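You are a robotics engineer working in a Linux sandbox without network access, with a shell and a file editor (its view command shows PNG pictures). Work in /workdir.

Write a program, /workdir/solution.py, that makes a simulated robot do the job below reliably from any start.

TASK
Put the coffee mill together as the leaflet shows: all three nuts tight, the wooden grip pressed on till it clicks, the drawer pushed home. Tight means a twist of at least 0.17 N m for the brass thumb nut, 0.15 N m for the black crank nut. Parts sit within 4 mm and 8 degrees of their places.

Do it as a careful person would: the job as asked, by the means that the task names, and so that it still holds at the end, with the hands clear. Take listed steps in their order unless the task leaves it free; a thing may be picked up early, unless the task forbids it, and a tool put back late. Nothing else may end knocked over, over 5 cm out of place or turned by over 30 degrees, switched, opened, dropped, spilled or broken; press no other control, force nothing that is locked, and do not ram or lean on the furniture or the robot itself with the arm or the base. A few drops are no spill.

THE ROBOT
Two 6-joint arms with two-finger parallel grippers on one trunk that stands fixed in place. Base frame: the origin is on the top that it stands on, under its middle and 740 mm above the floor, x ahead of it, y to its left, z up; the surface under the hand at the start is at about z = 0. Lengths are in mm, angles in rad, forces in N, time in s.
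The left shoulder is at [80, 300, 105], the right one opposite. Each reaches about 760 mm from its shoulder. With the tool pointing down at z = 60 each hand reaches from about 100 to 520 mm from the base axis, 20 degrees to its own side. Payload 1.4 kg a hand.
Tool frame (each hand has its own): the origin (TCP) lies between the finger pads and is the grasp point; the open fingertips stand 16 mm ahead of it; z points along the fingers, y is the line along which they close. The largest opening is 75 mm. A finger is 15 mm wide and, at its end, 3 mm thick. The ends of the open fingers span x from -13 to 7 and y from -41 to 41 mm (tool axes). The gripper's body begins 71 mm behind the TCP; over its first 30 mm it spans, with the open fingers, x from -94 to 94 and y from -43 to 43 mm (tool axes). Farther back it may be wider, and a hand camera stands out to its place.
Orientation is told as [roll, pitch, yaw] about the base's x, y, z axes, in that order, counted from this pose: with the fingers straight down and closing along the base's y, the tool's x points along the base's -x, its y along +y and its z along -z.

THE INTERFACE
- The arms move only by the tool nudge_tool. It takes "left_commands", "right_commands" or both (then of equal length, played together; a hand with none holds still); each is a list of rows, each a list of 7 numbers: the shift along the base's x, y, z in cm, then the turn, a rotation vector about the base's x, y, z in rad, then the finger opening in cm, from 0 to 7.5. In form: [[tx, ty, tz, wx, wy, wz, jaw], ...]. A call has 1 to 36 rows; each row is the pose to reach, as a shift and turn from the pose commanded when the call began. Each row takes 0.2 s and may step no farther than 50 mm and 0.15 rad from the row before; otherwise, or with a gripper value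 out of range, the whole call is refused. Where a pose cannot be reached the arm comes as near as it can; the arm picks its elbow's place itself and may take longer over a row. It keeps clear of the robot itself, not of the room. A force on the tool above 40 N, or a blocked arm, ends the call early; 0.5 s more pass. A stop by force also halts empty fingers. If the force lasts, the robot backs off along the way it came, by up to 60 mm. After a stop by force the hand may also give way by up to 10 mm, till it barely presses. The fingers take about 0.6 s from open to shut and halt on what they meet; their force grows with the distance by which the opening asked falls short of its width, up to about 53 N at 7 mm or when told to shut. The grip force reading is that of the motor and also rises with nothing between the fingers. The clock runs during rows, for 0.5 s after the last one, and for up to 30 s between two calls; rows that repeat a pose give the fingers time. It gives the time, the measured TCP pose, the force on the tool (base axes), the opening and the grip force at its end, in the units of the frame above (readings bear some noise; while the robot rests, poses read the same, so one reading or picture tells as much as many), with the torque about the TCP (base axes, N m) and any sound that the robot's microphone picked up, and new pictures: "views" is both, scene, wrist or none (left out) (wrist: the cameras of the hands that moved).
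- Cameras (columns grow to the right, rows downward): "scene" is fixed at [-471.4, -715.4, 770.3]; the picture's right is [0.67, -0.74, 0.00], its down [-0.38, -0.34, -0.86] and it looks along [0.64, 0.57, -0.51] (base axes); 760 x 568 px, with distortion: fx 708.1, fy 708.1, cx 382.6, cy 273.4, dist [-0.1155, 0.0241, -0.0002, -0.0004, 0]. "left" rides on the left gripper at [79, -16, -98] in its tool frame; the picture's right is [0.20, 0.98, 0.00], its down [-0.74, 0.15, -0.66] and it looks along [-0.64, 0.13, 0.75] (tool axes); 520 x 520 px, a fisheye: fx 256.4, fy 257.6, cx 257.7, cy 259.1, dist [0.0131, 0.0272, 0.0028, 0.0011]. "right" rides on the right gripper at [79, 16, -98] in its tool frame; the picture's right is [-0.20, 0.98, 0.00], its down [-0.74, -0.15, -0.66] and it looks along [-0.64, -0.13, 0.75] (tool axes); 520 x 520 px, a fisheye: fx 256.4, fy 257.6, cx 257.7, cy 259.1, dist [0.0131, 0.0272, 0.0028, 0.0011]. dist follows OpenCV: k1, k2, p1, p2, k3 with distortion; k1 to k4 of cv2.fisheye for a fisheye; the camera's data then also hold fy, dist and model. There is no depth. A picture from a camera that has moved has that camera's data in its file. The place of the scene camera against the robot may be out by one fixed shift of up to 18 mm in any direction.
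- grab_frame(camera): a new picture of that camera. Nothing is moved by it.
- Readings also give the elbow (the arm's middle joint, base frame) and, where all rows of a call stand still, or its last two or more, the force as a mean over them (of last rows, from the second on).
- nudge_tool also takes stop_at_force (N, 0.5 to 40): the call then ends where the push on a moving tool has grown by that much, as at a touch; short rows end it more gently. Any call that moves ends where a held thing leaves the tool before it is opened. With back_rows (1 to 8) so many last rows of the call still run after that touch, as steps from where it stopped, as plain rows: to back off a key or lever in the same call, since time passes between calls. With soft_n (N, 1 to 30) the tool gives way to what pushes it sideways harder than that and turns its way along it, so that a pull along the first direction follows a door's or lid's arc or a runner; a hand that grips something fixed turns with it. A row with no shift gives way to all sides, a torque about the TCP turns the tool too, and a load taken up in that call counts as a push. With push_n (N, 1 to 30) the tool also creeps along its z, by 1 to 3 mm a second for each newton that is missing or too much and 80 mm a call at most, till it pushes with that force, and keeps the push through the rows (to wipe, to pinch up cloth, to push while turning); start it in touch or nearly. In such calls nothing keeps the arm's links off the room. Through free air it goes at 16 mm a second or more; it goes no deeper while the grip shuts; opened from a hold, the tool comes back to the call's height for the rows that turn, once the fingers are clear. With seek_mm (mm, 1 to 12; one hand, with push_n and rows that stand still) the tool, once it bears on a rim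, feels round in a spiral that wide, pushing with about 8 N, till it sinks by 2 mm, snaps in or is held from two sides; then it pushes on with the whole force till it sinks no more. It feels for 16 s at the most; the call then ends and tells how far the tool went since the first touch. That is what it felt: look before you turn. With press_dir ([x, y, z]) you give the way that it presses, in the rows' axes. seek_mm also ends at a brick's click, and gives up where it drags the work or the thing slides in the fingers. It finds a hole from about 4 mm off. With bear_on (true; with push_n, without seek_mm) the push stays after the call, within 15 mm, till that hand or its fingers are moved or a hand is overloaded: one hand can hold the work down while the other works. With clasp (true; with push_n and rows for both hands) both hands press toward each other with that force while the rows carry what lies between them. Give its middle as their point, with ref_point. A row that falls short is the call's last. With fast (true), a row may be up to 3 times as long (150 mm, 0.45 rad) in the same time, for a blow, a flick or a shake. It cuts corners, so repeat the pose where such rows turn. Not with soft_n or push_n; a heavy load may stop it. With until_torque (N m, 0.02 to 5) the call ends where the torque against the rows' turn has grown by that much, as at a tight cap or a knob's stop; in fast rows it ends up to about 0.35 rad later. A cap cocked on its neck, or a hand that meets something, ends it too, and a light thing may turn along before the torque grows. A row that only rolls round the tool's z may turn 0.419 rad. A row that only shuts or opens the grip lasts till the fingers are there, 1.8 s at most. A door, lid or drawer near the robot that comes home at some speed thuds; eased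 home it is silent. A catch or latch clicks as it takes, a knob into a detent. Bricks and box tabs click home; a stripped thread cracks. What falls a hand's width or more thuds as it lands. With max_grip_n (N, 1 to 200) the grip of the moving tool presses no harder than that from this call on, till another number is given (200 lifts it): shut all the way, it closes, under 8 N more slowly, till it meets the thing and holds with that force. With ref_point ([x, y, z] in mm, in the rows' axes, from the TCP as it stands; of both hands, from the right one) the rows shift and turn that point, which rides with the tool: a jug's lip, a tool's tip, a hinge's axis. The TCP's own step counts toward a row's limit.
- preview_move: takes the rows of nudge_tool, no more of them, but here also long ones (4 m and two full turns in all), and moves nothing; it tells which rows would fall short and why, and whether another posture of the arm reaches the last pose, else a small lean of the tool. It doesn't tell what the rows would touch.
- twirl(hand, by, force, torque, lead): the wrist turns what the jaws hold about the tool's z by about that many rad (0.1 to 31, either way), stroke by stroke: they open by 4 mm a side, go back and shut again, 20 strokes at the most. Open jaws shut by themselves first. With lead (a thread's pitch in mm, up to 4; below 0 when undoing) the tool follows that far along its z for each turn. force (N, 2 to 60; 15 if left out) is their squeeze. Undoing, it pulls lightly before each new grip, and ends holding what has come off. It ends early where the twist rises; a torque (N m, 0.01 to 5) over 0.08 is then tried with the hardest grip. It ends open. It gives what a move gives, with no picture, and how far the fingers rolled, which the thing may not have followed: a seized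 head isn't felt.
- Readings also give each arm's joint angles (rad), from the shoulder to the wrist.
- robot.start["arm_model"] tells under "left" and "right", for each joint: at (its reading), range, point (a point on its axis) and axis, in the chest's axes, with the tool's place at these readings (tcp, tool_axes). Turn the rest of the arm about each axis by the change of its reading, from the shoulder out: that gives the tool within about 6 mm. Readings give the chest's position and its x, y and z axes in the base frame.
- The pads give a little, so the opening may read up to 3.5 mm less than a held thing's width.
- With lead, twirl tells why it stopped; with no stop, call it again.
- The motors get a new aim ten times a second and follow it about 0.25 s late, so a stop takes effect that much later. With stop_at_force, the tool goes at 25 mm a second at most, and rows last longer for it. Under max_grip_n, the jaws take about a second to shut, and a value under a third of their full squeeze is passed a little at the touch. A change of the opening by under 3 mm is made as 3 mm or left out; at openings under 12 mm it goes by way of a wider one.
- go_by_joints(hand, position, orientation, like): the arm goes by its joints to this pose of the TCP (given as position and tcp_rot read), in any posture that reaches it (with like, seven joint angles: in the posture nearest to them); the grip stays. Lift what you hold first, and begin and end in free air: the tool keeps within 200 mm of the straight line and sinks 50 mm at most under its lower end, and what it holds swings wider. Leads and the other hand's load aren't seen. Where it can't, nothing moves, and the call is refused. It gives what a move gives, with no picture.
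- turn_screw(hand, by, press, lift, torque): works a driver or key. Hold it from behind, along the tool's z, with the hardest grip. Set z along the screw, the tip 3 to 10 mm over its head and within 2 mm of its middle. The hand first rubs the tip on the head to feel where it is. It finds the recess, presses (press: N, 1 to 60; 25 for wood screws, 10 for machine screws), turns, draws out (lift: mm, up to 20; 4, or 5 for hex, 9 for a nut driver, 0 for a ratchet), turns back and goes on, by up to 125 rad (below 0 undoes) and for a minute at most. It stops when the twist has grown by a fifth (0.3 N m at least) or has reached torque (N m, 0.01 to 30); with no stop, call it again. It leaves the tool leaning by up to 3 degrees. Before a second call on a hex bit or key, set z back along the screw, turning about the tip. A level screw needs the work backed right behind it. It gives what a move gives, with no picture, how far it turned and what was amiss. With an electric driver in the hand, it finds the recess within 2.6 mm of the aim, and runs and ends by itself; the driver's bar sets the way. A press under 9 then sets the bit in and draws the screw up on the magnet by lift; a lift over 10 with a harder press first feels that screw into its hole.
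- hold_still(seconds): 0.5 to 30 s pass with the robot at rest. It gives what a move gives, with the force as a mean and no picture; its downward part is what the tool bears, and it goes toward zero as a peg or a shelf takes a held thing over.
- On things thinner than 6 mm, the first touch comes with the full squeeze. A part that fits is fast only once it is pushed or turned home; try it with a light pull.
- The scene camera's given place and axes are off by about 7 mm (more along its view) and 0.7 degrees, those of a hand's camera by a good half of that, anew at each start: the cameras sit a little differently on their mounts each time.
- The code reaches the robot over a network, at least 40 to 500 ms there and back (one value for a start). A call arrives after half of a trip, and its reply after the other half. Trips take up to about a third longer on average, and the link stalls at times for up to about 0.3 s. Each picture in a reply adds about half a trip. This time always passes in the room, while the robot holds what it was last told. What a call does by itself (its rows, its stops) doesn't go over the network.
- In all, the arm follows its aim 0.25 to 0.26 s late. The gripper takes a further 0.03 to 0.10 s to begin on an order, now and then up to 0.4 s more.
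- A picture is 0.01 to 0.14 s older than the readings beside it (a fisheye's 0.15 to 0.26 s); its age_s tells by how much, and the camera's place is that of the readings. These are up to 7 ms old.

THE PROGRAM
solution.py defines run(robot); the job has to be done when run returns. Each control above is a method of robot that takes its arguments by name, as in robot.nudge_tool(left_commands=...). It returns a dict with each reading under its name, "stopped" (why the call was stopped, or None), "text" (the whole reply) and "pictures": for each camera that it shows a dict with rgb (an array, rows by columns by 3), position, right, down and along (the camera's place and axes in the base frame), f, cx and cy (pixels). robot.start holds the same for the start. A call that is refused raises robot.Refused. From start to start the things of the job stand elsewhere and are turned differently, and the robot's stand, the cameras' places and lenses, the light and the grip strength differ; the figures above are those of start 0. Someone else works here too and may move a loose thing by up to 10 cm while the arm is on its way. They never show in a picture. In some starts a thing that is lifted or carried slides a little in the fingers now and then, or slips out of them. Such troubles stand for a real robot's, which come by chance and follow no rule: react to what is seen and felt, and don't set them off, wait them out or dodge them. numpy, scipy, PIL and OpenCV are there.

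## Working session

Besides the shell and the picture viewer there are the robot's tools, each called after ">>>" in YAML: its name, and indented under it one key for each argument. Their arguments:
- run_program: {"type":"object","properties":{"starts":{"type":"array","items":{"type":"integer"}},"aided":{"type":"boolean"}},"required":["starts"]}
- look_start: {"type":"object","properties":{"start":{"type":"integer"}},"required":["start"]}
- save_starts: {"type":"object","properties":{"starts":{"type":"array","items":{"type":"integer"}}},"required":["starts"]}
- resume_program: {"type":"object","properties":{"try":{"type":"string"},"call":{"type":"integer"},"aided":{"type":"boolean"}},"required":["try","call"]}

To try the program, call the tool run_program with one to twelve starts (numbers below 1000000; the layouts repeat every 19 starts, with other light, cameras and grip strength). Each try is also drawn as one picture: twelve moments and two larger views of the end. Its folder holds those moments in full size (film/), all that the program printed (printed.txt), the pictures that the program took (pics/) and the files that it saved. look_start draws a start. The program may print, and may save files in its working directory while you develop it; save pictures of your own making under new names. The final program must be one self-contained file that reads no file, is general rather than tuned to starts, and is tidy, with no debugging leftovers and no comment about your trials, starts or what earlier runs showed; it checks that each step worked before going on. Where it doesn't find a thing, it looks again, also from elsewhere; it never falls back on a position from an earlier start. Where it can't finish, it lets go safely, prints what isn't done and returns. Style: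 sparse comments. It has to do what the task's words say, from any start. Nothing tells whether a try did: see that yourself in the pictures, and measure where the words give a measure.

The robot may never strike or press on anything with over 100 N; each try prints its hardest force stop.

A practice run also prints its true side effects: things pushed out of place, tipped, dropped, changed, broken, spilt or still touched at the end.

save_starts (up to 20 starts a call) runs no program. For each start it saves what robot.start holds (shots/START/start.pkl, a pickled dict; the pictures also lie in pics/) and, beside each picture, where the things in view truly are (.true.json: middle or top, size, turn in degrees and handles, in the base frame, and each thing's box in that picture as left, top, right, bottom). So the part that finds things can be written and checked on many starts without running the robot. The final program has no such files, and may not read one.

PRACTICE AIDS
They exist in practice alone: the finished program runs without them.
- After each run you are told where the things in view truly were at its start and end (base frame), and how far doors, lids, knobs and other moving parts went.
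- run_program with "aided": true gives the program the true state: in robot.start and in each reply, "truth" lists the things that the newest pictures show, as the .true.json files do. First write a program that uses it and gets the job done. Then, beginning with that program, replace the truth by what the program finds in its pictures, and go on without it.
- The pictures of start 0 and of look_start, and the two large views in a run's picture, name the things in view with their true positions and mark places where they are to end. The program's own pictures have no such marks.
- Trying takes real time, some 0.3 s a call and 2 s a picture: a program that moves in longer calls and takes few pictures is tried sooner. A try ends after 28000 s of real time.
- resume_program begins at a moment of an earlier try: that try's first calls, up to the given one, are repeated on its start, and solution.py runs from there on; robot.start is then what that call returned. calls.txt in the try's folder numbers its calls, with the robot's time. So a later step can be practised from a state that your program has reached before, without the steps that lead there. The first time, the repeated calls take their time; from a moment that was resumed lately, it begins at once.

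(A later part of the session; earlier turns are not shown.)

>>> run_program:
  starts: [171,172,173,174,175,176,177,178,179,185]
  aided: true

```text
start 171: the program ran to its end; ended at 1996 s after 644 calls; force stops 0; side effects: none; picture: runs/053_start171/film.png
truly, at the start (base frame, mm): coffee mill body middle [285.0, 27.0, 49.0], turned -85.0 degrees; ring burr middle [233.0, 148.0, 16.0], turned -113.0 degrees; burr spindle middle [230.0, 245.0, 64.0], turned -90.0 degrees; copper hopper middle [364.0, 158.0, 34.0], turned 176.0 degrees; spindle bush middle [307.0, -51.0, 9.0], turned 151.0 degrees; hopper cover middle [277.0, -160.0, 15.0], turned -90.0 degrees; mill crank middle [367.0, -205.0, 21.0], turned -109.0 degrees; brass washer middle [280.0, -295.0, 18.0], turned -90.0 degrees; grounds drawer middle [254.0, 322.0, 31.0], turned -90.0 degrees; brass thumb nut middle [236.0, -96.0, 18.0], turned -31.0 degrees; brass thumb nut middle [207.0, -142.0, 18.0], turned -16.0 degrees; black crank nut middle [270.0, -238.0, 20.0], turned 11.0 degrees; wooden crank grip middle [339.0, -302.0, 21.0], turned 52.0 degrees; burr board middle [280.0, 250.0, 17.0], turned -90.0 degrees; crank board middle [280.0, -210.0, 10.0], turned -90.0 degrees; red-striped towel middle [346.0, 471.0, 20.0], its own corners [[441.0, 548.0, 2.0], [374.0, 463.0, 1.0], [283.0, 393.0, 1.0], [299.0, 580.0, 1.0]], 24% lying open
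truly, at the end (base frame, mm): coffee mill body middle [285.0, 27.0, 49.0], turned -84.0 degrees; copper hopper middle [284.0, 27.0, 110.0], turned 141.0 degrees; hopper cover middle [283.0, 27.0, 143.0], turned -66.0 degrees; mill crank middle [288.0, -16.0, 164.0], turned -84.0 degrees; brass washer middle [285.0, 26.0, 163.0], turned 8.0 degrees; grounds drawer middle [261.0, 24.0, 35.0], turned -84.0 degrees; brass thumb nut middle [233.0, 69.0, 98.0], turned 12.0 degrees; black crank nut middle [284.0, 26.0, 177.0], turned 94.0 degrees; wooden crank grip middle [293.0, -59.0, 178.0], turned 7.0 degrees; table football ball middle [284.0, -437.0, 22.0], turned 106.0 degrees; red-striped towel middle [346.0, 471.0, 20.0], its own corners [[441.0, 548.0, 2.0], [374.0, 463.0, 1.0], [283.0, 393.0, 1.0], [299.0, 580.0, 1.0]], 24% lying open; small ball dish middle [284.0, -437.0, 10.0], turned -74.0 degrees; burr board middle [280.0, 250.0, 17.0], turned -90.0 degrees; crank board middle [280.0, -209.0, 10.0], turned -90.0 degrees
644 calls; []

start 172: the program ran to its end; ended at 2811 s after 782 calls; force stops 0; side effects: none; picture: runs/053_start172/film.png
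truly, at the start (base frame, mm): coffee mill body middle [248.0, 120.0, 49.0], turned -74.0 degrees; ring burr middle [156.0, 269.0, 16.0], turned 81.0 degrees; burr spindle middle [180.0, 345.0, 64.0], turned -90.0 degrees; copper hopper middle [292.0, 315.0, 34.0], turned -90.0 degrees; spindle bush middle [316.0, -40.0, 17.0], turned -104.0 degrees; hopper cover middle [227.0, -60.0, 15.0], turned -90.0 degrees; mill crank middle [111.0, -136.0, 18.0], turned -167.0 degrees; brass washer middle [230.0, -195.0, 18.0], turned -90.0 degrees; grounds drawer middle [204.0, 422.0, 31.0], turned -90.0 degrees; brass thumb nut middle [157.0, -54.0, 18.0], turned -154.0 degrees; brass thumb nut middle [82.0, 10.0, 10.0], turned 150.0 degrees; black crank nut middle [357.0, -138.0, 14.0], turned -85.0 degrees; wooden crank grip middle [151.0, -195.0, 21.0], turned 70.0 degrees; table football ball middle [324.0, -304.0, 22.0], turned 105.0 degrees; small ball dish middle [324.0, -304.0, 10.0], turned -75.0 degrees; burr board middle [230.0, 350.0, 17.0], turned -90.0 degrees
truly, at the end (base frame, mm): coffee mill body middle [248.0, 121.0, 49.0], turned -74.0 degrees; copper hopper middle [247.0, 121.0, 110.0], turned 150.0 degrees; spindle bush middle [247.0, 120.0, 135.0], turned -120.0 degrees; hopper cover middle [247.0, 121.0, 143.0], turned -69.0 degrees; mill crank middle [260.0, 80.0, 164.0], turned -73.0 degrees; brass washer middle [247.0, 119.0, 163.0], turned 24.0 degrees; grounds drawer middle [225.0, 115.0, 35.0], turned -74.0 degrees; brass thumb nut middle [190.0, 153.0, 98.0], turned -93.0 degrees; black crank nut middle [248.0, 120.0, 177.0], turned 147.0 degrees; wooden crank grip middle [272.0, 38.0, 178.0], turned -110.0 degrees; red-striped towel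 middle [296.0, 571.0, 20.0], its own corners [[391.0, 648.0, 2.0], [324.0, 563.0, 1.0], [233.0, 493.0, 1.0], [249.0, 680.0, 1.0]], 24% lying open; burr board middle [230.0, 350.0, 17.0], turned -90.0 degrees; table football ball middle [324.0, -304.0, 22.0], turned 105.0 degrees; small ball dish middle [324.0, -304.0, 10.0], turned -75.0 degrees
782 calls; ["366 the crank does not drop onto the spindle's square", '424 the crank lies where it cannot be taken', '501 the crank nut slipped out of the fingers', '526 the crank nut slipped out of the fingers']

start 173: the program ran to its end; ended at 1960 s after 595 calls; force stops 0; side effects: none; picture: runs/053_start173/film.png
truly, at the start (base frame, mm): coffee mill body middle [260.0, 120.0, 49.0], turned -90.0 degrees; ring burr middle [225.0, 231.0, 16.0], turned -121.0 degrees; burr spindle middle [230.0, 345.0, 64.0], turned -90.0 degrees; copper hopper middle [342.0, 315.0, 34.0], turned -90.0 degrees; spindle bush middle [311.0, -122.0, 17.0], turned -16.0 degrees; hopper cover middle [241.0, -66.0, 15.0], turned 171.0 degrees; mill crank middle [382.0, -185.0, 20.0], turned 72.0 degrees; brass washer middle [280.0, -195.0, 18.0], turned -90.0 degrees; grounds drawer middle [254.0, 422.0, 31.0], turned -90.0 degrees; brass thumb nut middle [250.0, -144.0, 18.0], turned 82.0 degrees; black crank nut middle [229.0, 20.0, 12.0], turned 105.0 degrees; wooden crank grip middle [354.0, -58.0, 21.0], turned -172.0 degrees; table football ball middle [281.0, -305.0, 22.0], turned 79.0 degrees; small ball dish middle [281.0, -305.0, 10.0], turned -101.0 degrees; burr board middle [280.0, 350.0, 17.0], turned -90.0 degrees; coffee mill leaflet middle [549.0, 139.0, 133.0], turned -84.0 degrees
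truly, at the end (base frame, mm): coffee mill body middle [260.0, 120.0, 49.0], turned -90.0 degrees; copper hopper middle [260.0, 121.0, 110.0], turned -44.0 degrees; spindle bush middle [260.0, 121.0, 135.0], turned 16.0 degrees; hopper cover middle [260.0, 121.0, 143.0], turned -164.0 degrees; mill crank middle [261.0, 78.0, 164.0], turned -89.0 degrees; brass washer middle [260.0, 120.0, 163.0], turned -127.0 degrees; grounds drawer middle [236.0, 121.0, 35.0], turned -90.0 degrees; brass thumb nut middle [212.0, 167.0, 98.0], turned 133.0 degrees; black crank nut middle [260.0, 120.0, 177.0], turned 10.0 degrees; wooden crank grip middle [262.0, 35.0, 178.0], turned 125.0 degrees; red-striped towel middle [346.0, 571.0, 20.0], its own corners [[441.0, 648.0, 2.0], [374.0, 563.0, 1.0], [283.0, 493.0, 1.0], [299.0, 680.0, 1.0]], 24% lying open; burr board middle [280.0, 350.0, 17.0], turned -90.0 degrees; table football ball middle [281.0, -305.0, 22.0], turned 79.0 degrees; small ball dish middle [281.0, -305.0, 10.0], turned -101.0 degrees
595 calls; []

start 174: the program ran to its end; ended at 2084 s after 622 calls; force stops 0; side effects: none; picture: runs/053_start174/film.png
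truly, at the start (base frame, mm): coffee mill body middle [269.0, 71.0, 49.0], turned -93.0 degrees; ring burr middle [225.0, 187.0, 16.0], turned 28.0 degrees; burr spindle middle [230.0, 295.0, 64.0], turned -90.0 degrees; copper hopper middle [360.0, 247.0, 34.0], turned 150.0 degrees; spindle bush middle [185.0, -182.0, 17.0], turned -90.0 degrees; hopper cover middle [277.0, -110.0, 15.0], turned -90.0 degrees; mill crank middle [340.0, -177.0, 23.0], turned -90.0 degrees; brass washer middle [280.0, -245.0, 18.0], turned -90.0 degrees; grounds drawer middle [172.0, 389.0, 30.0], turned 175.0 degrees; brass thumb nut middle [342.0, -51.0, 18.0], turned -25.0 degrees; brass thumb nut middle [227.0, -184.0, 18.0], turned 37.0 degrees; black crank nut middle [282.0, -46.0, 20.0], turned -9.0 degrees; wooden crank grip middle [406.0, -174.0, 13.0], turned -83.0 degrees; table football ball middle [354.0, -357.0, 22.0], turned 106.0 degrees; small ball dish middle [354.0, -357.0, 10.0], turned -74.0 degrees; burr board middle [280.0, 300.0, 17.0], turned -90.0 degrees
truly, at the end (base frame, mm): coffee mill body middle [270.0, 71.0, 49.0], turned -94.0 degrees; copper hopper middle [269.0, 70.0, 110.0], turned 131.0 degrees; spindle bush middle [269.0, 70.0, 135.0], turned -49.0 degrees; hopper cover middle [269.0, 70.0, 143.0], turned -79.0 degrees; mill crank middle [267.0, 27.0, 163.0], turned -93.0 degrees; brass washer middle [269.0, 68.0, 163.0], turned 8.0 degrees; grounds drawer middle [246.0, 73.0, 35.0], turned -94.0 degrees; brass thumb nut middle [314.0, 21.0, 98.0], turned 24.0 degrees; brass thumb nut middle [226.0, 120.0, 98.0], turned 73.0 degrees; black crank nut middle [269.0, 68.0, 177.0], turned -8.0 degrees; wooden crank grip middle [265.0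, -17.0, 177.0], turned 49.0 degrees; red-striped towel middle [346.0, 521.0, 20.0], its own corners [[441.0, 598.0, 2.0], [374.0, 513.0, 1.0], [283.0, 443.0, 1.0], [299.0, 630.0, 1.0]], 24% lying open; table football ball middle [354.0, -357.0, 22.0], turned 106.0 degrees; small ball dish middle [354.0, -357.0, 10.0], turned -74.0 degrees; burr board middle [280.0, 300.0, 17.0], turned -90.0 degrees; crank board middle [280.0, -160.0, 10.0], turned -90.0 degrees
622 calls; ['306 the bush does not go down']

start 175: the program ran to its end; ended at 1888 s after 592 calls; force stops 0; side effects: none; picture: runs/053_start175/film.png
truly, at the start (base frame, mm): coffee mill body middle [331.0, 137.0, 49.0], turned -88.0 degrees; ring burr middle [227.0, 265.0, 15.0], turned 41.0 degrees; burr spindle middle [280.0, 345.0, 64.0], turned -90.0 degrees; copper hopper middle [463.0, 236.0, 30.0], turned -93.0 degrees; spindle bush middle [385.0, -25.0, 17.0], turned -90.0 degrees; hopper cover middle [327.0, -60.0, 15.0], turned -90.0 degrees; mill crank middle [412.0, -114.0, 21.0], turned -84.0 degrees; brass washer middle [330.0, -195.0, 18.0], turned -90.0 degrees; grounds drawer middle [303.0, 422.0, 31.0], turned -90.0 degrees; brass thumb nut middle [231.0, -33.0, 18.0], turned 101.0 degrees; brass thumb nut middle [429.0, -14.0, 18.0], turned -133.0 degrees; black crank nut middle [263.0, -185.0, 20.0], turned 146.0 degrees; wooden crank grip middle [350.0, 17.0, 18.0], turned 59.0 degrees; table football ball middle [372.0, -334.0, 22.0], turned 76.0 degrees; small ball dish middle [372.0, -334.0, 10.0], turned -104.0 degrees; burr board middle [330.0, 350.0, 17.0], turned -90.0 degrees
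truly, at the end (base frame, mm): coffee mill body middle [331.0, 137.0, 49.0], turned -88.0 degrees; copper hopper middle [331.0, 137.0, 110.0], turned -42.0 degrees; spindle bush middle [331.0, 137.0, 135.0], turned -72.0 degrees; hopper cover middle [331.0, 137.0, 143.0], turned -74.0 degrees; mill crank middle [334.0, 94.0, 164.0], turned -86.0 degrees; brass washer middle [331.0, 136.0, 163.0], turned -23.0 degrees; grounds drawer middle [307.0, 135.0, 35.0], turned -88.0 degrees; brass thumb nut middle [380.0, 92.0, 98.0], turned 137.0 degrees; brass thumb nut middle [283.0, 182.0, 98.0], turned -115.0 degrees; black crank nut middle [331.0, 136.0, 177.0], turned -137.0 degrees; wooden crank grip middle [337.0, 51.0, 179.0], turned 80.0 degrees; red-striped towel middle [396.0, 571.0, 20.0], its own corners [[491.0, 648.0, 2.0], [424.0, 563.0, 1.0], [333.0, 493.0, 1.0], [349.0, 680.0, 1.0]], 24% lying open; burr board middle [330.0, 350.0, 17.0], turned -90.0 degrees; table football ball middle [372.0, -334.0, 22.0], turned 76.0 degrees; small ball dish middle [372.0, -334.0, 10.0], turned -104.0 degrees; teal t-shirt middle [157.0, -860.0, 32.0], its own corners (two of the hem, then the upper outer ends) [[-6.0, -838.0, 10.0], [54.0, -825.0, 58.0], [122.0, -798.0, 64.0], [56.0, -786.0, 29.0]], the middle of its top edge [142.0, -770.0, 60.0], 18% lying open
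592 calls; ['102 the left arm was stopped on its way: out of reach']

start 176: the program ran to its end; ended at 2262 s after 719 calls; force stops 0; side effects: none; picture: runs/053_start176/film.png
truly, at the start (base frame, mm): coffee mill body middle [319.0, 115.0, 49.0], turned -23.0 degrees; ring burr middle [269.0, 248.0, 16.0], turned 17.0 degrees; burr spindle middle [280.0, 345.0, 64.0], turned -90.0 degrees; copper hopper middle [404.0, 398.0, 34.0], turned -157.0 degrees; spindle bush middle [233.0, -161.0, 17.0], turned 87.0 degrees; hopper cover middle [325.0, -64.0, 15.0], turned -92.0 degrees; mill crank middle [420.0, -105.0, 20.0], turned 36.0 degrees; brass washer middle [323.0, -199.0, 18.0], turned -92.0 degrees; grounds drawer middle [219.0, 433.0, 30.0], turned 75.0 degrees; brass thumb nut middle [262.0, -43.0, 18.0], turned 42.0 degrees; brass thumb nut middle [262.0, -87.0, 18.0], turned -92.0 degrees; black crank nut middle [247.0, -206.0, 20.0], turned 10.0 degrees; wooden crank grip middle [338.0, -145.0, 21.0], turned 78.0 degrees; table football ball middle [341.0, -307.0, 22.0], turned 64.0 degrees; small ball dish middle [341.0, -307.0, 10.0], turned -116.0 degrees; burr board middle [330.0, 350.0, 17.0], turned -90.0 degrees
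truly, at the end (base frame, mm): coffee mill body middle [318.0, 116.0, 49.0], turned -23.0 degrees; burr spindle middle [318.0, 115.0, 118.0], turned 151.0 degrees; copper hopper middle [318.0, 115.0, 110.0], turned -158.0 degrees; spindle bush middle [318.0, 115.0, 135.0], turned 111.0 degrees; hopper cover middle [318.0, 115.0, 143.0], turned -70.0 degrees; mill crank middle [357.0, 97.0, 164.0], turned -24.0 degrees; brass washer middle [319.0, 115.0, 163.0], turned -72.0 degrees; grounds drawer middle [309.0, 93.0, 35.0], turned -23.0 degrees; brass thumb nut middle [380.0, 140.0, 98.0], turned 91.0 degrees; brass thumb nut middle [256.0, 91.0, 98.0], turned -54.0 degrees; black crank nut middle [319.0, 114.0, 177.0], turned -5.0 degrees; wooden crank grip middle [397.0, 80.0, 178.0], turned -125.0 degrees; red-striped towel middle [396.0, 571.0, 20.0], its own corners [[491.0, 648.0, 2.0], [424.0, 563.0, 1.0], [333.0, 493.0, 1.0], [349.0, 680.0, 1.0]], 24% lying open; burr board middle [330.0, 350.0, 17.0], turned -90.0 degrees; table football ball middle [341.0, -307.0, 22.0], turned 64.0 degrees; small ball dish middle [341.0, -307.0, 10.0], turned -116.0 degrees
719 calls; ['393 the bush does not go down']

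start 177: the program ran to its end; ended at 2046 s after 644 calls; force stops 0; side effects: none; picture: runs/053_start177/film.png
truly, at the start (base frame, mm): coffee mill body middle [280.0, 89.0, 49.0], turned -94.0 degrees; ring burr middle [240.0, 224.0, 16.0], turned -89.0 degrees; burr spindle middle [239.0, 294.0, 64.0], turned -89.0 degrees; copper hopper middle [351.0, 266.0, 34.0], turned -89.0 degrees; spindle bush middle [218.0, -49.0, 17.0], turned -16.0 degrees; hopper cover middle [277.0, -110.0, 15.0], turned -90.0 degrees; mill crank middle [364.0, -213.0, 21.0], turned -66.0 degrees; brass washer middle [280.0, -245.0, 18.0], turned -90.0 degrees; grounds drawer middle [261.0, 371.0, 31.0], turned -89.0 degrees; brass thumb nut middle [269.0, -26.0, 10.0], turned -37.0 degrees; brass thumb nut middle [215.0, -135.0, 18.0], turned -90.0 degrees; black crank nut middle [427.0, -133.0, 12.0], turned -28.0 degrees; wooden crank grip middle [126.0, -227.0, 13.0], turned 34.0 degrees; table football ball middle [313.0, -361.0, 22.0], turned 76.0 degrees; small ball dish middle [313.0, -361.0, 10.0], turned -104.0 degrees; burr board middle [289.0, 300.0, 17.0], turned -89.0 degrees
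truly, at the end (base frame, mm): coffee mill body middle [281.0, 89.0, 49.0], turned -93.0 degrees; copper hopper middle [280.0, 90.0, 110.0], turned -49.0 degrees; spindle bush middle [280.0, 89.0, 135.0], turned 12.0 degrees; hopper cover middle [280.0, 90.0, 143.0], turned -78.0 degrees; mill crank middle [278.0, 46.0, 164.0], turned -93.0 degrees; brass washer middle [280.0, 88.0, 163.0], turned -2.0 degrees; grounds drawer middle [257.0, 91.0, 35.0], turned -93.0 degrees; brass thumb nut middle [325.0, 39.0, 98.0], turned -11.0 degrees; brass thumb nut middle [236.0, 139.0, 98.0], turned -56.0 degrees; black crank nut middle [280.0, 88.0, 177.0], turned 56.0 degrees; wooden crank grip middle [275.0, 3.0, 178.0], turned 6.0 degrees; red-striped towel middle [346.0, 521.0, 20.0], its own corners [[441.0, 598.0, 2.0], [374.0, 513.0, 1.0], [283.0, 443.0, 1.0], [299.0, 630.0, 1.0]], 24% lying open; table football ball middle [313.0, -361.0, 22.0], turned 76.0 degrees; small ball dish middle [313.0, -361.0, 10.0], turned -104.0 degrees; burr board middle [289.0, 300.0, 17.0], turned -89.0 degrees; crank board middle [280.0, -160.0, 10.0], turned -90.0 degrees
644 calls; ['575 the fingers met something on their way to the wooden grip']

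start 178: the program ran to its end; ended at 2434 s after 688 calls; force stops 0; side effects: none; picture: runs/053_start178/film.png
truly, at the start (base frame, mm): coffee mill body middle [310.0, 170.0, 49.0], turned -90.0 degrees; ring burr middle [295.0, 276.0, 15.0], turned 8.0 degrees; burr spindle middle [280.0, 395.0, 64.0], turned -90.0 degrees; copper hopper middle [426.0, 363.0, 34.0], turned -86.0 degrees; hopper cover middle [327.0, -10.0, 15.0], turned -90.0 degrees; mill crank middle [390.0, -77.0, 23.0], turned -90.0 degrees; brass washer middle [330.0, -145.0, 18.0], turned -90.0 degrees; grounds drawer middle [304.0, 472.0, 31.0], turned -90.0 degrees; brass thumb nut middle [256.0, -96.0, 18.0], turned -160.0 degrees; brass thumb nut middle [268.0, 6.0, 18.0], turned -83.0 degrees; black crank nut middle [243.0, 69.0, 12.0], turned -166.0 degrees; wooden crank grip middle [265.0, -150.0, 26.0], turned -90.0 degrees; table football ball middle [487.0, -219.0, 22.0], turned 125.0 degrees; small ball dish middle [487.0, -219.0, 10.0], turned -55.0 degrees; burr board middle [330.0, 400.0, 17.0], turned -90.0 degrees; coffee mill leaflet middle [598.0, 166.0, 133.0], turned -86.0 degrees
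truly, at the end (base frame, mm): coffee mill body middle [210.0, 139.0, 66.0], turned 79.0 degrees; burr spindle middle [191.0, 46.0, 56.0], turned -143.0 degrees; copper hopper middle [199.0, 79.0, 64.0], turned -9.0 degrees; spindle bush middle [186.0, 25.0, 46.0], turned 29.0 degrees; hopper cover middle [187.0, 30.0, 43.0], turned -15.0 degrees; mill crank middle [144.0, 20.0, 23.0], turned 157.0 degrees; brass washer middle [181.0, 6.0, 37.0], turned 98.0 degrees; grounds drawer middle [304.0, 472.0, 31.0], turned -90.0 degrees; brass thumb nut middle [155.0, 97.0, 111.0], turned 160.0 degrees; black crank nut middle [178.0, -6.0, 32.0], turned -150.0 degrees; crank board middle [330.0, -60.0, 10.0], turned -90.0 degrees; burr board middle [330.0, 400.0, 17.0], turned -90.0 degrees; red-striped towel middle [396.0, 621.0, 20.0], its own corners [[491.0, 698.0, 2.0], [424.0, 613.0, 1.0], [333.0, 543.0, 1.0], [349.0, 730.0, 1.0]], 24% lying open; coffee mill leaflet middle [598.0, 166.0, 133.0], turned -86.0 degrees; table football ball middle [487.0, -219.0, 22.0], turned 125.0 degrees; small ball dish middle [487.0, -219.0, 10.0], turned -55.0 degrees
  File "solution.py", line 2819, in attempt
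    self.locate_mill()
    ~~~~~~~~~~~~~~~~^^
  File "solution.py", line 1913, in locate_mill
    raise Trouble('the mill was not found')
<run_path>.Trouble: the mill was not found

start 179: the program ran to its end; ended at 1955 s after 610 calls; force stops 0; side effects: none; picture: runs/053_start179/film.png
truly, at the start (base frame, mm): coffee mill body middle [273.0, 129.0, 49.0], turned -88.0 degrees; ring burr middle [292.0, 288.0, 16.0], turned -172.0 degrees; burr spindle middle [280.0, 345.0, 64.0], turned -90.0 degrees; copper hopper middle [435.0, 216.0, 32.0], turned -63.0 degrees; spindle bush middle [396.0, -10.0, 17.0], turned -30.0 degrees; hopper cover middle [336.0, -113.0, 15.0], turned 2.0 degrees; mill crank middle [390.0, -127.0, 23.0], turned -90.0 degrees; brass washer middle [330.0, -195.0, 18.0], turned -90.0 degrees; grounds drawer middle [303.0, 422.0, 31.0], turned -90.0 degrees; brass thumb nut middle [444.0, -138.0, 12.0], turned 89.0 degrees; brass thumb nut middle [244.0, -70.0, 18.0], turned 87.0 degrees; black crank nut middle [324.0, -4.0, 20.0], turned 178.0 degrees; wooden crank grip middle [269.0, -166.0, 21.0], turned 27.0 degrees; table football ball middle [323.0, -302.0, 22.0], turned 119.0 degrees; small ball dish middle [323.0, -302.0, 10.0], turned -61.0 degrees; burr board middle [330.0, 350.0, 17.0], turned -90.0 degrees
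truly, at the end (base frame, mm): coffee mill body middle [273.0, 130.0, 49.0], turned -88.0 degrees; copper hopper middle [273.0, 129.0, 110.0], turned -43.0 degrees; spindle bush middle [272.0, 128.0, 135.0], turned -14.0 degrees; hopper cover middle [273.0, 129.0, 143.0], turned 31.0 degrees; mill crank middle [275.0, 85.0, 163.0], turned -86.0 degrees; brass washer middle [272.0, 127.0, 163.0], turned 50.0 degrees; grounds drawer middle [249.0, 130.0, 35.0], turned -88.0 degrees; brass thumb nut middle [224.0, 175.0, 98.0], turned -1.0 degrees; brass thumb nut middle [322.0, 84.0, 98.0], turned 123.0 degrees; black crank nut middle [272.0, 127.0, 177.0], turned -121.0 degrees; wooden crank grip middle [277.0, 42.0, 177.0], turned -125.0 degrees; red-striped towel middle [396.0, 571.0, 20.0], its own corners [[491.0, 648.0, 2.0], [424.0, 563.0, 1.0], [333.0, 493.0, 1.0], [349.0, 680.0, 1.0]], 24% lying open; burr board middle [330.0, 350.0, 17.0], turned -90.0 degrees; table football ball middle [323.0, -302.0, 22.0], turned 119.0 degrees; small ball dish middle [323.0, -302.0, 10.0], turned -61.0 degrees; teal t-shirt middle [157.0, -860.0, 32.0], its own corners (two of the hem, then the upper outer ends) [[-6.0, -838.0, 10.0], [54.0, -825.0, 58.0], [122.0, -798.0, 64.0], [56.0, -786.0, 29.0]], the middle of its top edge [142.0, -770.0, 60.0], 18% lying open
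610 calls; []

start 185: the program ran to its end; ended at 2347 s after 641 calls; force stops 0; side effects: none; picture: runs/053_start185/film.png
truly, at the start (base frame, mm): coffee mill body middle [259.0, 75.0, 49.0], turned -84.0 degrees; burr spindle middle [234.0, 295.0, 64.0], turned -89.0 degrees; copper hopper middle [401.0, 228.0, 31.0], turned -88.0 degrees; spindle bush middle [375.0, -66.0, 17.0], turned -177.0 degrees; hopper cover middle [277.0, -110.0, 15.0], turned -90.0 degrees; mill crank middle [340.0, -177.0, 23.0], turned -90.0 degrees; brass washer middle [280.0, -245.0, 18.0], turned -90.0 degrees; grounds drawer middle [256.0, 373.0, 31.0], turned -89.0 degrees; brass thumb nut middle [218.0, -95.0, 18.0], turned 28.0 degrees; brass thumb nut middle [424.0, -175.0, 10.0], turned 26.0 degrees; black crank nut middle [130.0, -197.0, 12.0], turned 100.0 degrees; wooden crank grip middle [143.0, -283.0, 13.0], turned 137.0 degrees; table football ball middle [392.0, -347.0, 22.0], turned 60.0 degrees; small ball dish middle [392.0, -347.0, 10.0], turned -120.0 degrees; burr board middle [284.0, 301.0, 17.0], turned -89.0 degrees; crank board middle [280.0, -160.0, 10.0], turned -90.0 degrees
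truly, at the end (base frame, mm): coffee mill body middle [259.0, 75.0, 49.0], turned -84.0 degrees; copper hopper middle [259.0, 75.0, 110.0], turned 142.0 degrees; spindle bush middle [259.0, 74.0, 135.0], turned -159.0 degrees; hopper cover middle [258.0, 75.0, 143.0], turned -67.0 degrees; mill crank middle [262.0, 32.0, 164.0], turned -85.0 degrees; brass washer middle [259.0, 73.0, 163.0], turned 4.0 degrees; grounds drawer middle [235.0, 73.0, 35.0], turned -84.0 degrees; brass thumb nut middle [207.0, 116.0, 98.0], turned 88.0 degrees; brass thumb nut middle [311.0, 33.0, 98.0], turned -138.0 degrees; black crank nut middle [258.0, 73.0, 177.0], turned -8.0 degrees; wooden crank grip middle [266.0, -11.0, 178.0], turned 76.0 degrees; red-striped towel middle [346.0, 521.0, 20.0], its own corners [[441.0, 598.0, 2.0], [374.0, 513.0, 1.0], [283.0, 443.0, 1.0], [299.0, 630.0, 1.0]], 24% lying open; table football ball middle [392.0, -347.0, 22.0], turned 60.0 degrees; small ball dish middle [392.0, -347.0, 10.0], turned -120.0 degrees; burr board middle [284.0, 301.0, 17.0], turned -89.0 degrees; crank board middle [280.0, -160.0, 10.0], turned -90.0 degrees
solution.py:2121: RuntimeWarning: invalid value encountered in arccos
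  note('shift', name, tilt, '->', plan.arm.side, spot, plan.grasp.tilt, plan.cost, np.degrees(np.arccos(-plan.pick[2, 2])), np.degrees(np.arccos(-plan.place[2, 2])), np.degrees(tilt_of(plan.place @ inv(plan.grasp.pose))))
641 calls; []
```

```bash
cd /workdir/dev; ./st 053; grep -n "TROUBLE\|=====" ../runs/053_start178/log.txt | cut -c1-150
```

```text
171 sv:22 ring:15 spindle:16 hopper:29 nut1:99 nut2:89 bush:41 cover:20 crank:23h1 washer:17 cap:159h1 wooden:47h6 turning:16 drawer:45h3 pointing:6
172 sv:22 ring:15 spindle:19 hopper:31 nut1:112 nut2:99 bush:24 cover:18 crank:107h2T2 washer:16h1 cap:219T2 wooden:32h1 turning:8 drawer:51h1 pointing:9
173 sv:23 ring:15 spindle:16 hopper:27 nut1:94 nut2:92 bush:25h1 cover:17 crank:20 washer:51h14 cap:126 wooden:31 turning:16 drawer:39 pointing:3
174 sv:23 ring:15 spindle:16 hopper:26 nut1:92h1 nut2:89 bush:81h4T1 cover:17 crank:22 washer:15 cap:141h1 wooden:41 turning:8 drawer:33h1 pointing:3
175 sv:22 ring:15 spindle:17 hopper:28 nut1:105T1 nut2:90 bush:24 cover:19 crank:34 washer:17h1 cap:130 wooden:45 turning:8 drawer:35h1 pointing:3
176 sv:22 ring:17 spindle:18 hopper:29 nut1:118 nut2:122 bush:103h18T1 cover:22h1 crank:25 washer:21h2 cap:140h2 wooden:29 turning:8 drawer:35h1 pointing:10
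177 sv:22 ring:15 spindle:17 hopper:26 nut1:106h2 nut2:93 bush:23 cover:17 crank:23 washer:19h1 cap:195 wooden:51T1 turning:7 drawer:27 pointing:3
178 sv:22 ring:16 spindle:18 hopper:43T1 nut1:97h1 nut2:105h1 bush:49h3 cover:19 crank:29h3 washer:18 cap:272T6
179 sv:22 ring:15 spindle:17 hopper:28 nut1:93 nut2:122 bush:22 cover:16 crank:22 washer:15 cap:160 wooden:32h1 turning:8 drawer:29 pointing:9
185 sv:22 ring:15 spindle:18 hopper:29 nut1:124 nut2:92 bush:21 cover:16 crank:24 washer:20h1 cap:175h1 wooden:40 turning:8 drawer:34h1 pointing:3
1:[0] ===== 0 finding the parts
20:[22] ===== 1 ring burr
43:[38] ===== 2 spindle
68:[56] ===== 3 hopper
81:[68] TROUBLE the hopper slipped out of the fingers
117:[99] ===== 4 first thumb nut
175:[196] ===== 5 second thumb nut
232:[301] ===== 6 bush
293:[350] ===== 7 cover
318:[369] ===== 8 crank
363:[398] ===== 9 washer
387:[416] ===== 10 crank nut
470:[627] TROUBLE the crank nut does not come tight
485:[642] TROUBLE the left hand was stopped: stopped in row 6 (left hand): the force on the tool changed by as much as was asked; the commanded pose n
494:[656] TROUBLE the mill was not found
500:[664] TROUBLE the mill was not found
506:[672] TROUBLE the mill was not found
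512:[680] TROUBLE the mill was not found
```

View /workdir/runs/053_start178/film.png

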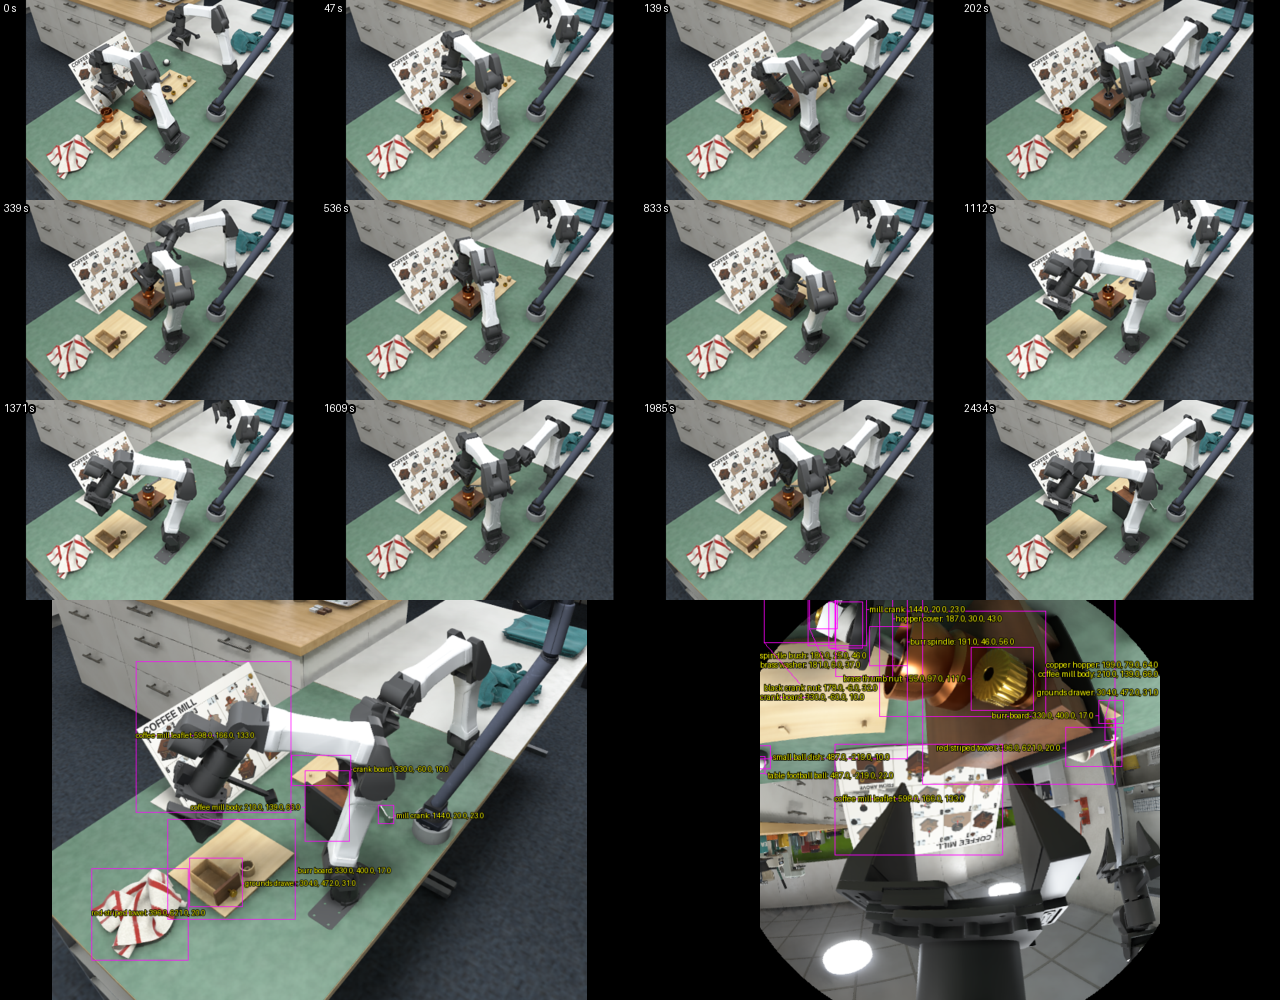

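```bash
cd /workdir/dev; ./lg 053_start178 230 416 660 | grep -v "checkpoint" | cut -c1-210 | head -110
```

```text
[416] check washer 0.52 [ 0.73 -0.46 -1.49] 2.02 [([310 168 164] [161 166] -37 4)]
[416] ===== 10 crank nut
[418] locate cap [(0 0.59 2.42 2.42) (60 0.53 2.37 2.37) (96 0.39 1.78 1.78) (180 0.37 1.54 1.54)] [([243 69 12] [0 24] -166 0)]
[419] locate cap [(0 0.64 2.67 5.08) (60 0.55 2.17 4.54) (180 0.43 1.88 3.42) (96 0.35 1 2.78)] [([243 69 12] [0 24] -166 0)]
[420] locate cap [(0 0.69 3.22 8.30) (60 0.60 3.06 7.60) (180 0.42 2.23 5.66) (96 0.25 0.53 3.32)] [([243 69 12] [0 24] -166 0)]
[420] plan cap right 6.85 46.37 50 [-2.85 0. 18.13]
[426] gripped cap 26.20 28 [ 0.3 0.39 -0.66][ 0.2 0. -0.4]
[426] in hand [ 0.02 -0.79 -1.76][ 1.1 -4.1 -2.6] 0.56
[428] restart 0.18 [0.49 0.17 0.11 0.14 0.13 0.31 0.46]
[428] at mill 0.49
[429] watch left [-216.21 -7.83 -0.32] [-0.05 0.99 -0.12]
[429] cross [0.51 0.66] [-1.61 -0.3 2.19][ 0.1 -0.7 -0.1] 2.73
[430] at [-0.95 -1.46 11.96] 0.78 [-4.10 -3.90 -2.60] [([310 170 190] [178 203] -144 3)]
[431] peck 7.80 [0. 0.] [-2.25 -1.02 4.66] None
[433] cross [0.38 0.57] [-0.35 -0.06 0.04][-0.2 -1.4 0.2] 0.25
[433] at [0.61 0.26 5.67] 1.88 [2.20 2.80 3.70] [([310 170 183] [171 195] -144 0)]
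[436] first stroke 1.40 None [-1. -0.81 2.85] [-1.70 -5.40 1.20]
[439] check cap 0.63 [-0.15 -0.8 -0.38] 0.82 [([309 169 183] [171 195] 137 1)]
[441] guesses crank [3.03 2.45 1.1 ][11.7 2.4 -7.2]
[443] at mill 0.56
[446] fork 11.30
[448] at mill 0.67
[449] tighten cap left 1.57 20 4.66
[452] turn 0 False None 1.56 [0.15 1.57 4.84] [-3.10 0.90 1.10] 0.08 26.70 [0.13 0.69]
[627] TROUBLE the crank nut does not come tight
[633] check cap 0.57 [-1.12 -0.61 -3.85] 1.89 [([308 170 177] [164 189] 132 1)]
[634] check cap 0.61 [-0.21 -0.42 -3.5 ] 1.31 [([308 170 177] [164 189] 132 1)]
[636] check cap 0.63 [-0.66 0.09 -3.8 ] 1.12 [([308 170 177] [164 189] 132 1)]
[636] guesses cap [ 6.96 6.95 -0.55 -0.63]
[636] plan cap left 5.19 30.16 30 [-2.17 0. 18.66]
[641] gripped cap 26.20 28 [ 0.5 -0.82 -1.11][ 0. -0.1 -0. ]
[641] in hand [ 1.08 -0.4 -1.52][ 1.1 -0.6 -0.5] 0.31
[642] TROUBLE the left hand was stopped: stop6: the force on the tool changed by as much as was asked; the commanded pose now lies on the row's line, as far along as the tool got
[645] put down cap [ 4.12 -9.27 1.07][-2.2 -1. 0.2] 2.55
[656] TROUBLE the mill was not found
```

```bash
cd /workdir/dev; sed -n '418,500p' ../runs/053_start178/log.txt | grep -v " obs " | cut -c1-200; sed -n '640,648p' ../runs/053_start178/trace.txt | cut -c1-300
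```

```text
[441] guesses crank [3.03 2.45 1.1 ][11.7  2.4 -7.2]
[443] at mill 0.56
[446] fork 11.30
[448] at mill 0.67
[449] tighten cap left 1.57 20 4.66
[452]    turn 0 False None 1.56 [0.15 1.57 4.84] [-3.10 0.90 1.10] 0.08 26.70 [0.13 0.69]
[456]    turn 1 False None 1.54 [0.1  0.31 5.01] [-3.10 -0.10 0.00] 0.04 26.70 [0.19 1.6 ]
[461]    turn 2 False None 1.52 [-0.14  0.11  3.95] [-2.90 -0.60 0.60] 0.04 26.70 [0.08 2.17]
[465]    turn 3 False None 1.52 [0.07 0.95 3.56] [-1.90 -1.50 -0.60] 0.04 26.70 [0.17 2.55]
[469]    turn 4 False None 1.54 [0.17 1.42 2.06] [-3.60 -0.90 -0.40] 0.06 26.70 [0.34 2.82]
[473]    turn 5 False None 1.55 [-0.41  1.72  3.53] [-3.10 0.70 -0.10] 0.10 26.70 [0.13 2.88]
[477]    turn 6 False None 1.53 [0.1  0.22 4.22] [-4.10 -2.00 0.10] 0.05 26.70 [0.21 2.94]
[482]    turn 7 False None 1.51 [-0.04 -1.03  3.48] [-3.00 -0.80 -0.50] 0.08 26.70 [0.13 2.78]
[486]    turn 8 False None 1.53 [ 0.05 -0.46  2.26] [-3.90 -0.20 -0.50] 0.06 26.70 [0.14 2.79]
[490]    turn 9 False None 1.53 [0.35 0.53 1.77] [-2.70 -0.50 -0.40] 0.02 26.70 [0.41 2.73]
[494]    turn 10 False None 1.53 [-0.45 -0.95  1.35] [-2.40 -0.20 -0.30] 0.07 26.70 [0.06 2.93]
[499]    turn 11 False None 1.50 [-0.24  0.51  1.93] [-3.00 -1.60 0.20] 0.08 26.70 [-0.07  3.09]
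[503]    turn 12 False None 1.53 [0.04 1.68 2.63] [-2.60 -1.40 0.40] 0.07 26.70 [0.04 3.42]
[507]    turn 13 False None 1.52 [-0.33  1.59  0.73] [-3.40 -1.00 -0.40] 0.06 26.70 [-0.09  3.47]
[511]    turn 14 False None 1.52 [-0.01  1.43  1.41] [-3.00 -1.70 0.60] 0.09 26.70 [-0.02  3.58]
[515]    turn 15 False None 1.53 [0.14 1.12 0.81] [-2.90 -1.10 0.20] 0.07 26.70 [0.13 3.49]
[519]    turn 16 False None 1.53 [0.03 1.62 0.72] [-3.30 -0.70 0.40] 0.05 26.70 [0.23 3.39]
[523]    turn 17 False None 1.53 [-0.14  1.76  0.54] [-3.50 -0.50 -0.40] 0.07 26.70 [0.22 3.46]
[527]    turn 18 False None 1.53 [-0.35  1.39 -0.68] [-4.30 -0.70 -0.30] 0.10 26.70 [0.05 3.47]
[531]    turn 19 False None 1.55 [-0.11  1.06 -0.52] [-3.00 -0.90 -0.30] 0.07 26.70 [0.02 3.51]
[535]    turn 20 False None 1.54 [-0.46  1.84 -0.44] [-2.80 0.30 0.20] 0.07 26.70 [-0.2   3.43]
[539]    turn 21 False None 1.52 [-0.45  0.77  0.57] [-2.30 0.10 1.00] 0.10 26.70 [-0.46  3.33]
[543]    turn 22 False None 1.52 [-0.36  1.89 -0.02] [-4.20 -0.90 -0.30] 0.12 26.70 [-0.59  3.25]
[547]    turn 23 False None 1.52 [ 0.28  0.11 -0.07] [-3.40 -0.80 0.00] 0.09 26.70 [-0.39  3.18]
[552]    turn 24 False None 1.49 [-0.59  1.82  1.17] [-2.80 -0.80 -0.60] 0.10 27.00 [-0.65  3.36]
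[556]    turn 25 False None 1.51 [-0.2   1.11  0.11] [-3.30 -0.50 -0.30] 0.22 27.00 [-0.71  3.17]
[560]    turn 26 False None 1.51 [-0.51  2.99  0.41] [-4.30 -0.90 0.70] 0.17 27.00 [-0.86  2.97]
[564]    turn 27 False None 1.51 [-0.24  3.21 -0.05] [-2.20 -1.60 -0.10] 0.20 26.70 [-0.82  2.99]
[568]    turn 28 False None 1.51 [-0.59  3.39  0.55] [-2.00 0.00 -0.30] 0.18 26.70 [-0.99  2.83]
[572]    turn 29 False None 1.52 [-0.35  2.03 -0.97] [-3.60 0.10 0.60] 0.15 27.00 [-1.1   2.74]
[576]    turn 30 False None 1.52 [-0.29  2.83  0.78] [-3.20 -1.10 0.50] 0.17 26.70 [-1.13  2.75]
[580]    turn 31 False None 1.53 [-0.12  3.16 -0.5 ] [-1.70 -1.10 -0.70] 0.17 26.70 [-1.05  2.82]
[584]    turn 32 False None 1.53 [-0.26  1.47 -1.13] [-3.60 -0.70 -0.60] 0.16 26.70 [-1.15  2.74]
[588]    turn 33 False None 1.53 [-0.02  1.32 -0.62] [-3.60 0.00 -0.50] 0.13 26.70 [-1.1   2.77]
[592]    turn 34 False None 1.52 [-0.32  2.02 -0.99] [-4.10 0.10 -0.60] 0.13 26.70 [-1.2   2.82]
[596]    turn 35 False None 1.53 [-0.    1.88 -0.43] [-3.70 0.20 0.00] 0.13 26.70 [-1.1   2.74]
[600]    turn 36 False None 1.51 [-0.23  1.57  0.76] [-3.60 -0.20 -0.60] 0.19 27.00 [-1.16  2.66]
[604]    turn 37 False None 1.52 [-0.42  2.74 -0.75] [-4.00 0.50 0.00] 0.17 27.00 [-1.28  2.66]
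[608]    turn 38 False None 1.51 [-0.22  1.65 -1.25] [-3.30 0.00 1.00] 0.16 27.00 [-1.32  2.81]
[612]    turn 39 False None 1.51 [-0.02  3.66  1.08] [-2.10 0.10 -0.30] 0.18 27.00 [-1.1  2.9]
[617]    turn 40 False None 1.50 [-0.61  2.16 -0.39] [-2.10 -1.30 0.40] 0.21 27.00 [-1.35  2.99]
[621]    turn 41 False None 1.52 [-0.05  2.1   0.07] [-4.30 0.20 -0.40] 0.18 26.70 [-1.26  2.81]
[625]    turn 42 False None 1.54 [-0.06  5.37  2.07] [-3.10 0.00 0.20] 0.15 26.20 [-1.07  2.89]
[627] TROUBLE the crank nut does not come tight
[627] ---- checkpoint trouble
[633] check cap 0.57 [-1.12 -0.61 -3.85] 1.89 [([308.00 170.00 177.00] [164.00 189.00] 132.00 1)]
[634] check cap 0.61 [-0.21 -0.42 -3.5 ] 1.31 [([308.00 170.00 177.00] [164.00 189.00] 132.00 1)]
[636] check cap 0.63 [-0.66  0.09 -3.8 ] 1.12 [([308.00 170.00 177.00] [164.00 189.00] 132.00 1)]
[636] guesses cap [ 6.96  6.95 -0.55 -0.63]
[636] plan cap left 5.19 30.16 30.00 [-2.17  0.   18.66]
[641] gripped cap 26.20 28 [ 0.5  -0.82 -1.11][ 0.  -0.1 -0. ]
[641] in hand [ 1.08 -0.4  -1.52][ 1.1 -0.6 -0.5] 0.31
[642] TROUBLE the left hand was stopped: stopped in row 6 (left hand): the force on the tool changed by as much as was asked; the commanded pose now lies on the row's line, as far along as the tool go
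[642] ---- checkpoint trouble
[643] slipped 0.07 0.13 [0.16] [-3.71 -0.16 -2.76][-0.5 -0.3  0.3]
[645] put down cap [ 4.12 -9.27  1.07][-2.2 -1.   0.2] 2.55
[656] TROUBLE the mill was not found
[656] ---- checkpoint trouble
[664] TROUBLE the mill was not found
640 nudge_tool left (5, [0.84, -0.56, -1.54, -0.0, -0.0, -0.01, 4.2]) {'views': 'none', 'stop_at_force': 14} [307.9, 166.2, 186.3] [-0.2, -0.9, 2.4] [0.0, 0.06, 0.01] 43.2 None {}
641 nudge_tool left (2, [0.0, 0.0, 0.0, 0.0, 0.0, 0.0, 0.0]) {'views': 'wrist', 'max_grip_n': 60} [308.4, 165.8, 185.9] [0.6, -0.3, 2.6] [0.02, 0.03, 0.05] 26.2 None {}
642 nudge_tool left (6, [-0.21, 0.12, 4.36, 0.0, 0.01, -0.0, 0.0]) {'views': 'none', 'stop_at_force': 22} [302.6, 169.9, 213.2] [1.8, -2.1, -0.1] [0.07, 0.04, 0.02] 26.2 stopped in row 6 (left hand): the force on the tool changed by as much as was asked; the commanded pose now lies on the row's line
643 nudge_tool left (15, [-11.47, -19.28, -14.73, -0.06, -0.01, -0.57, 0.0]) {'views': 'wrist'} [200.4, -24.2, 72.3] [0.3, -0.5, 6.9] [0.66, -0.08, -0.19] 25.9 None {}
644 nudge_tool left (6, [-1.15, -0.39, -4.36, 0.02, 0.07, 0.03, 0.0]) {'views': 'none', 'stop_at_force': 22} [200.0, -40.4, 36.5] [5.8, -0.5, 8.7] [0.73, 0.14, -0.59] 26.2 None {}
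645 nudge_tool left (12, [-1.19, 1.43, -1.63, 0.06, 0.06, 0.02, 0.0]) {'views': 'none', 'stop_at_force': 13} [192.3, -35.9, 22.4] [6.8, -3.0, 7.8] [0.56, 0.21, -0.62] 26.2 None {}
646 nudge_tool left (2, [0.46, -1.06, 0.44, -0.05, -0.02, 0.0, 0.0]) {'views': 'none'} [192.5, -37.5, 23.0] [5.3, 1.2, 5.8] [0.42, 0.16, -0.59] 26.2 None {}
647 nudge_tool left (2, [0.0, 0.0, 0.0, 0.0, 0.0, 0.0, 3.62]) {'views': 'none'} [190.7, -37.2, 22.4] [3.2, 0.9, 7.0] [0.08, -0.16, -0.07] 36.5 None {}
648 nudge_tool left (6, [0.2, -0.05, 4.74, -0.0, -0.0, -0.01, 3.62]) {'views': 'none', 'stop_at_force': 22} [178.3, -27.7, 59.1] [1.1, 0.1, -2.4] [-0.04, -0.04, -0.03] 36.2 None {}
```

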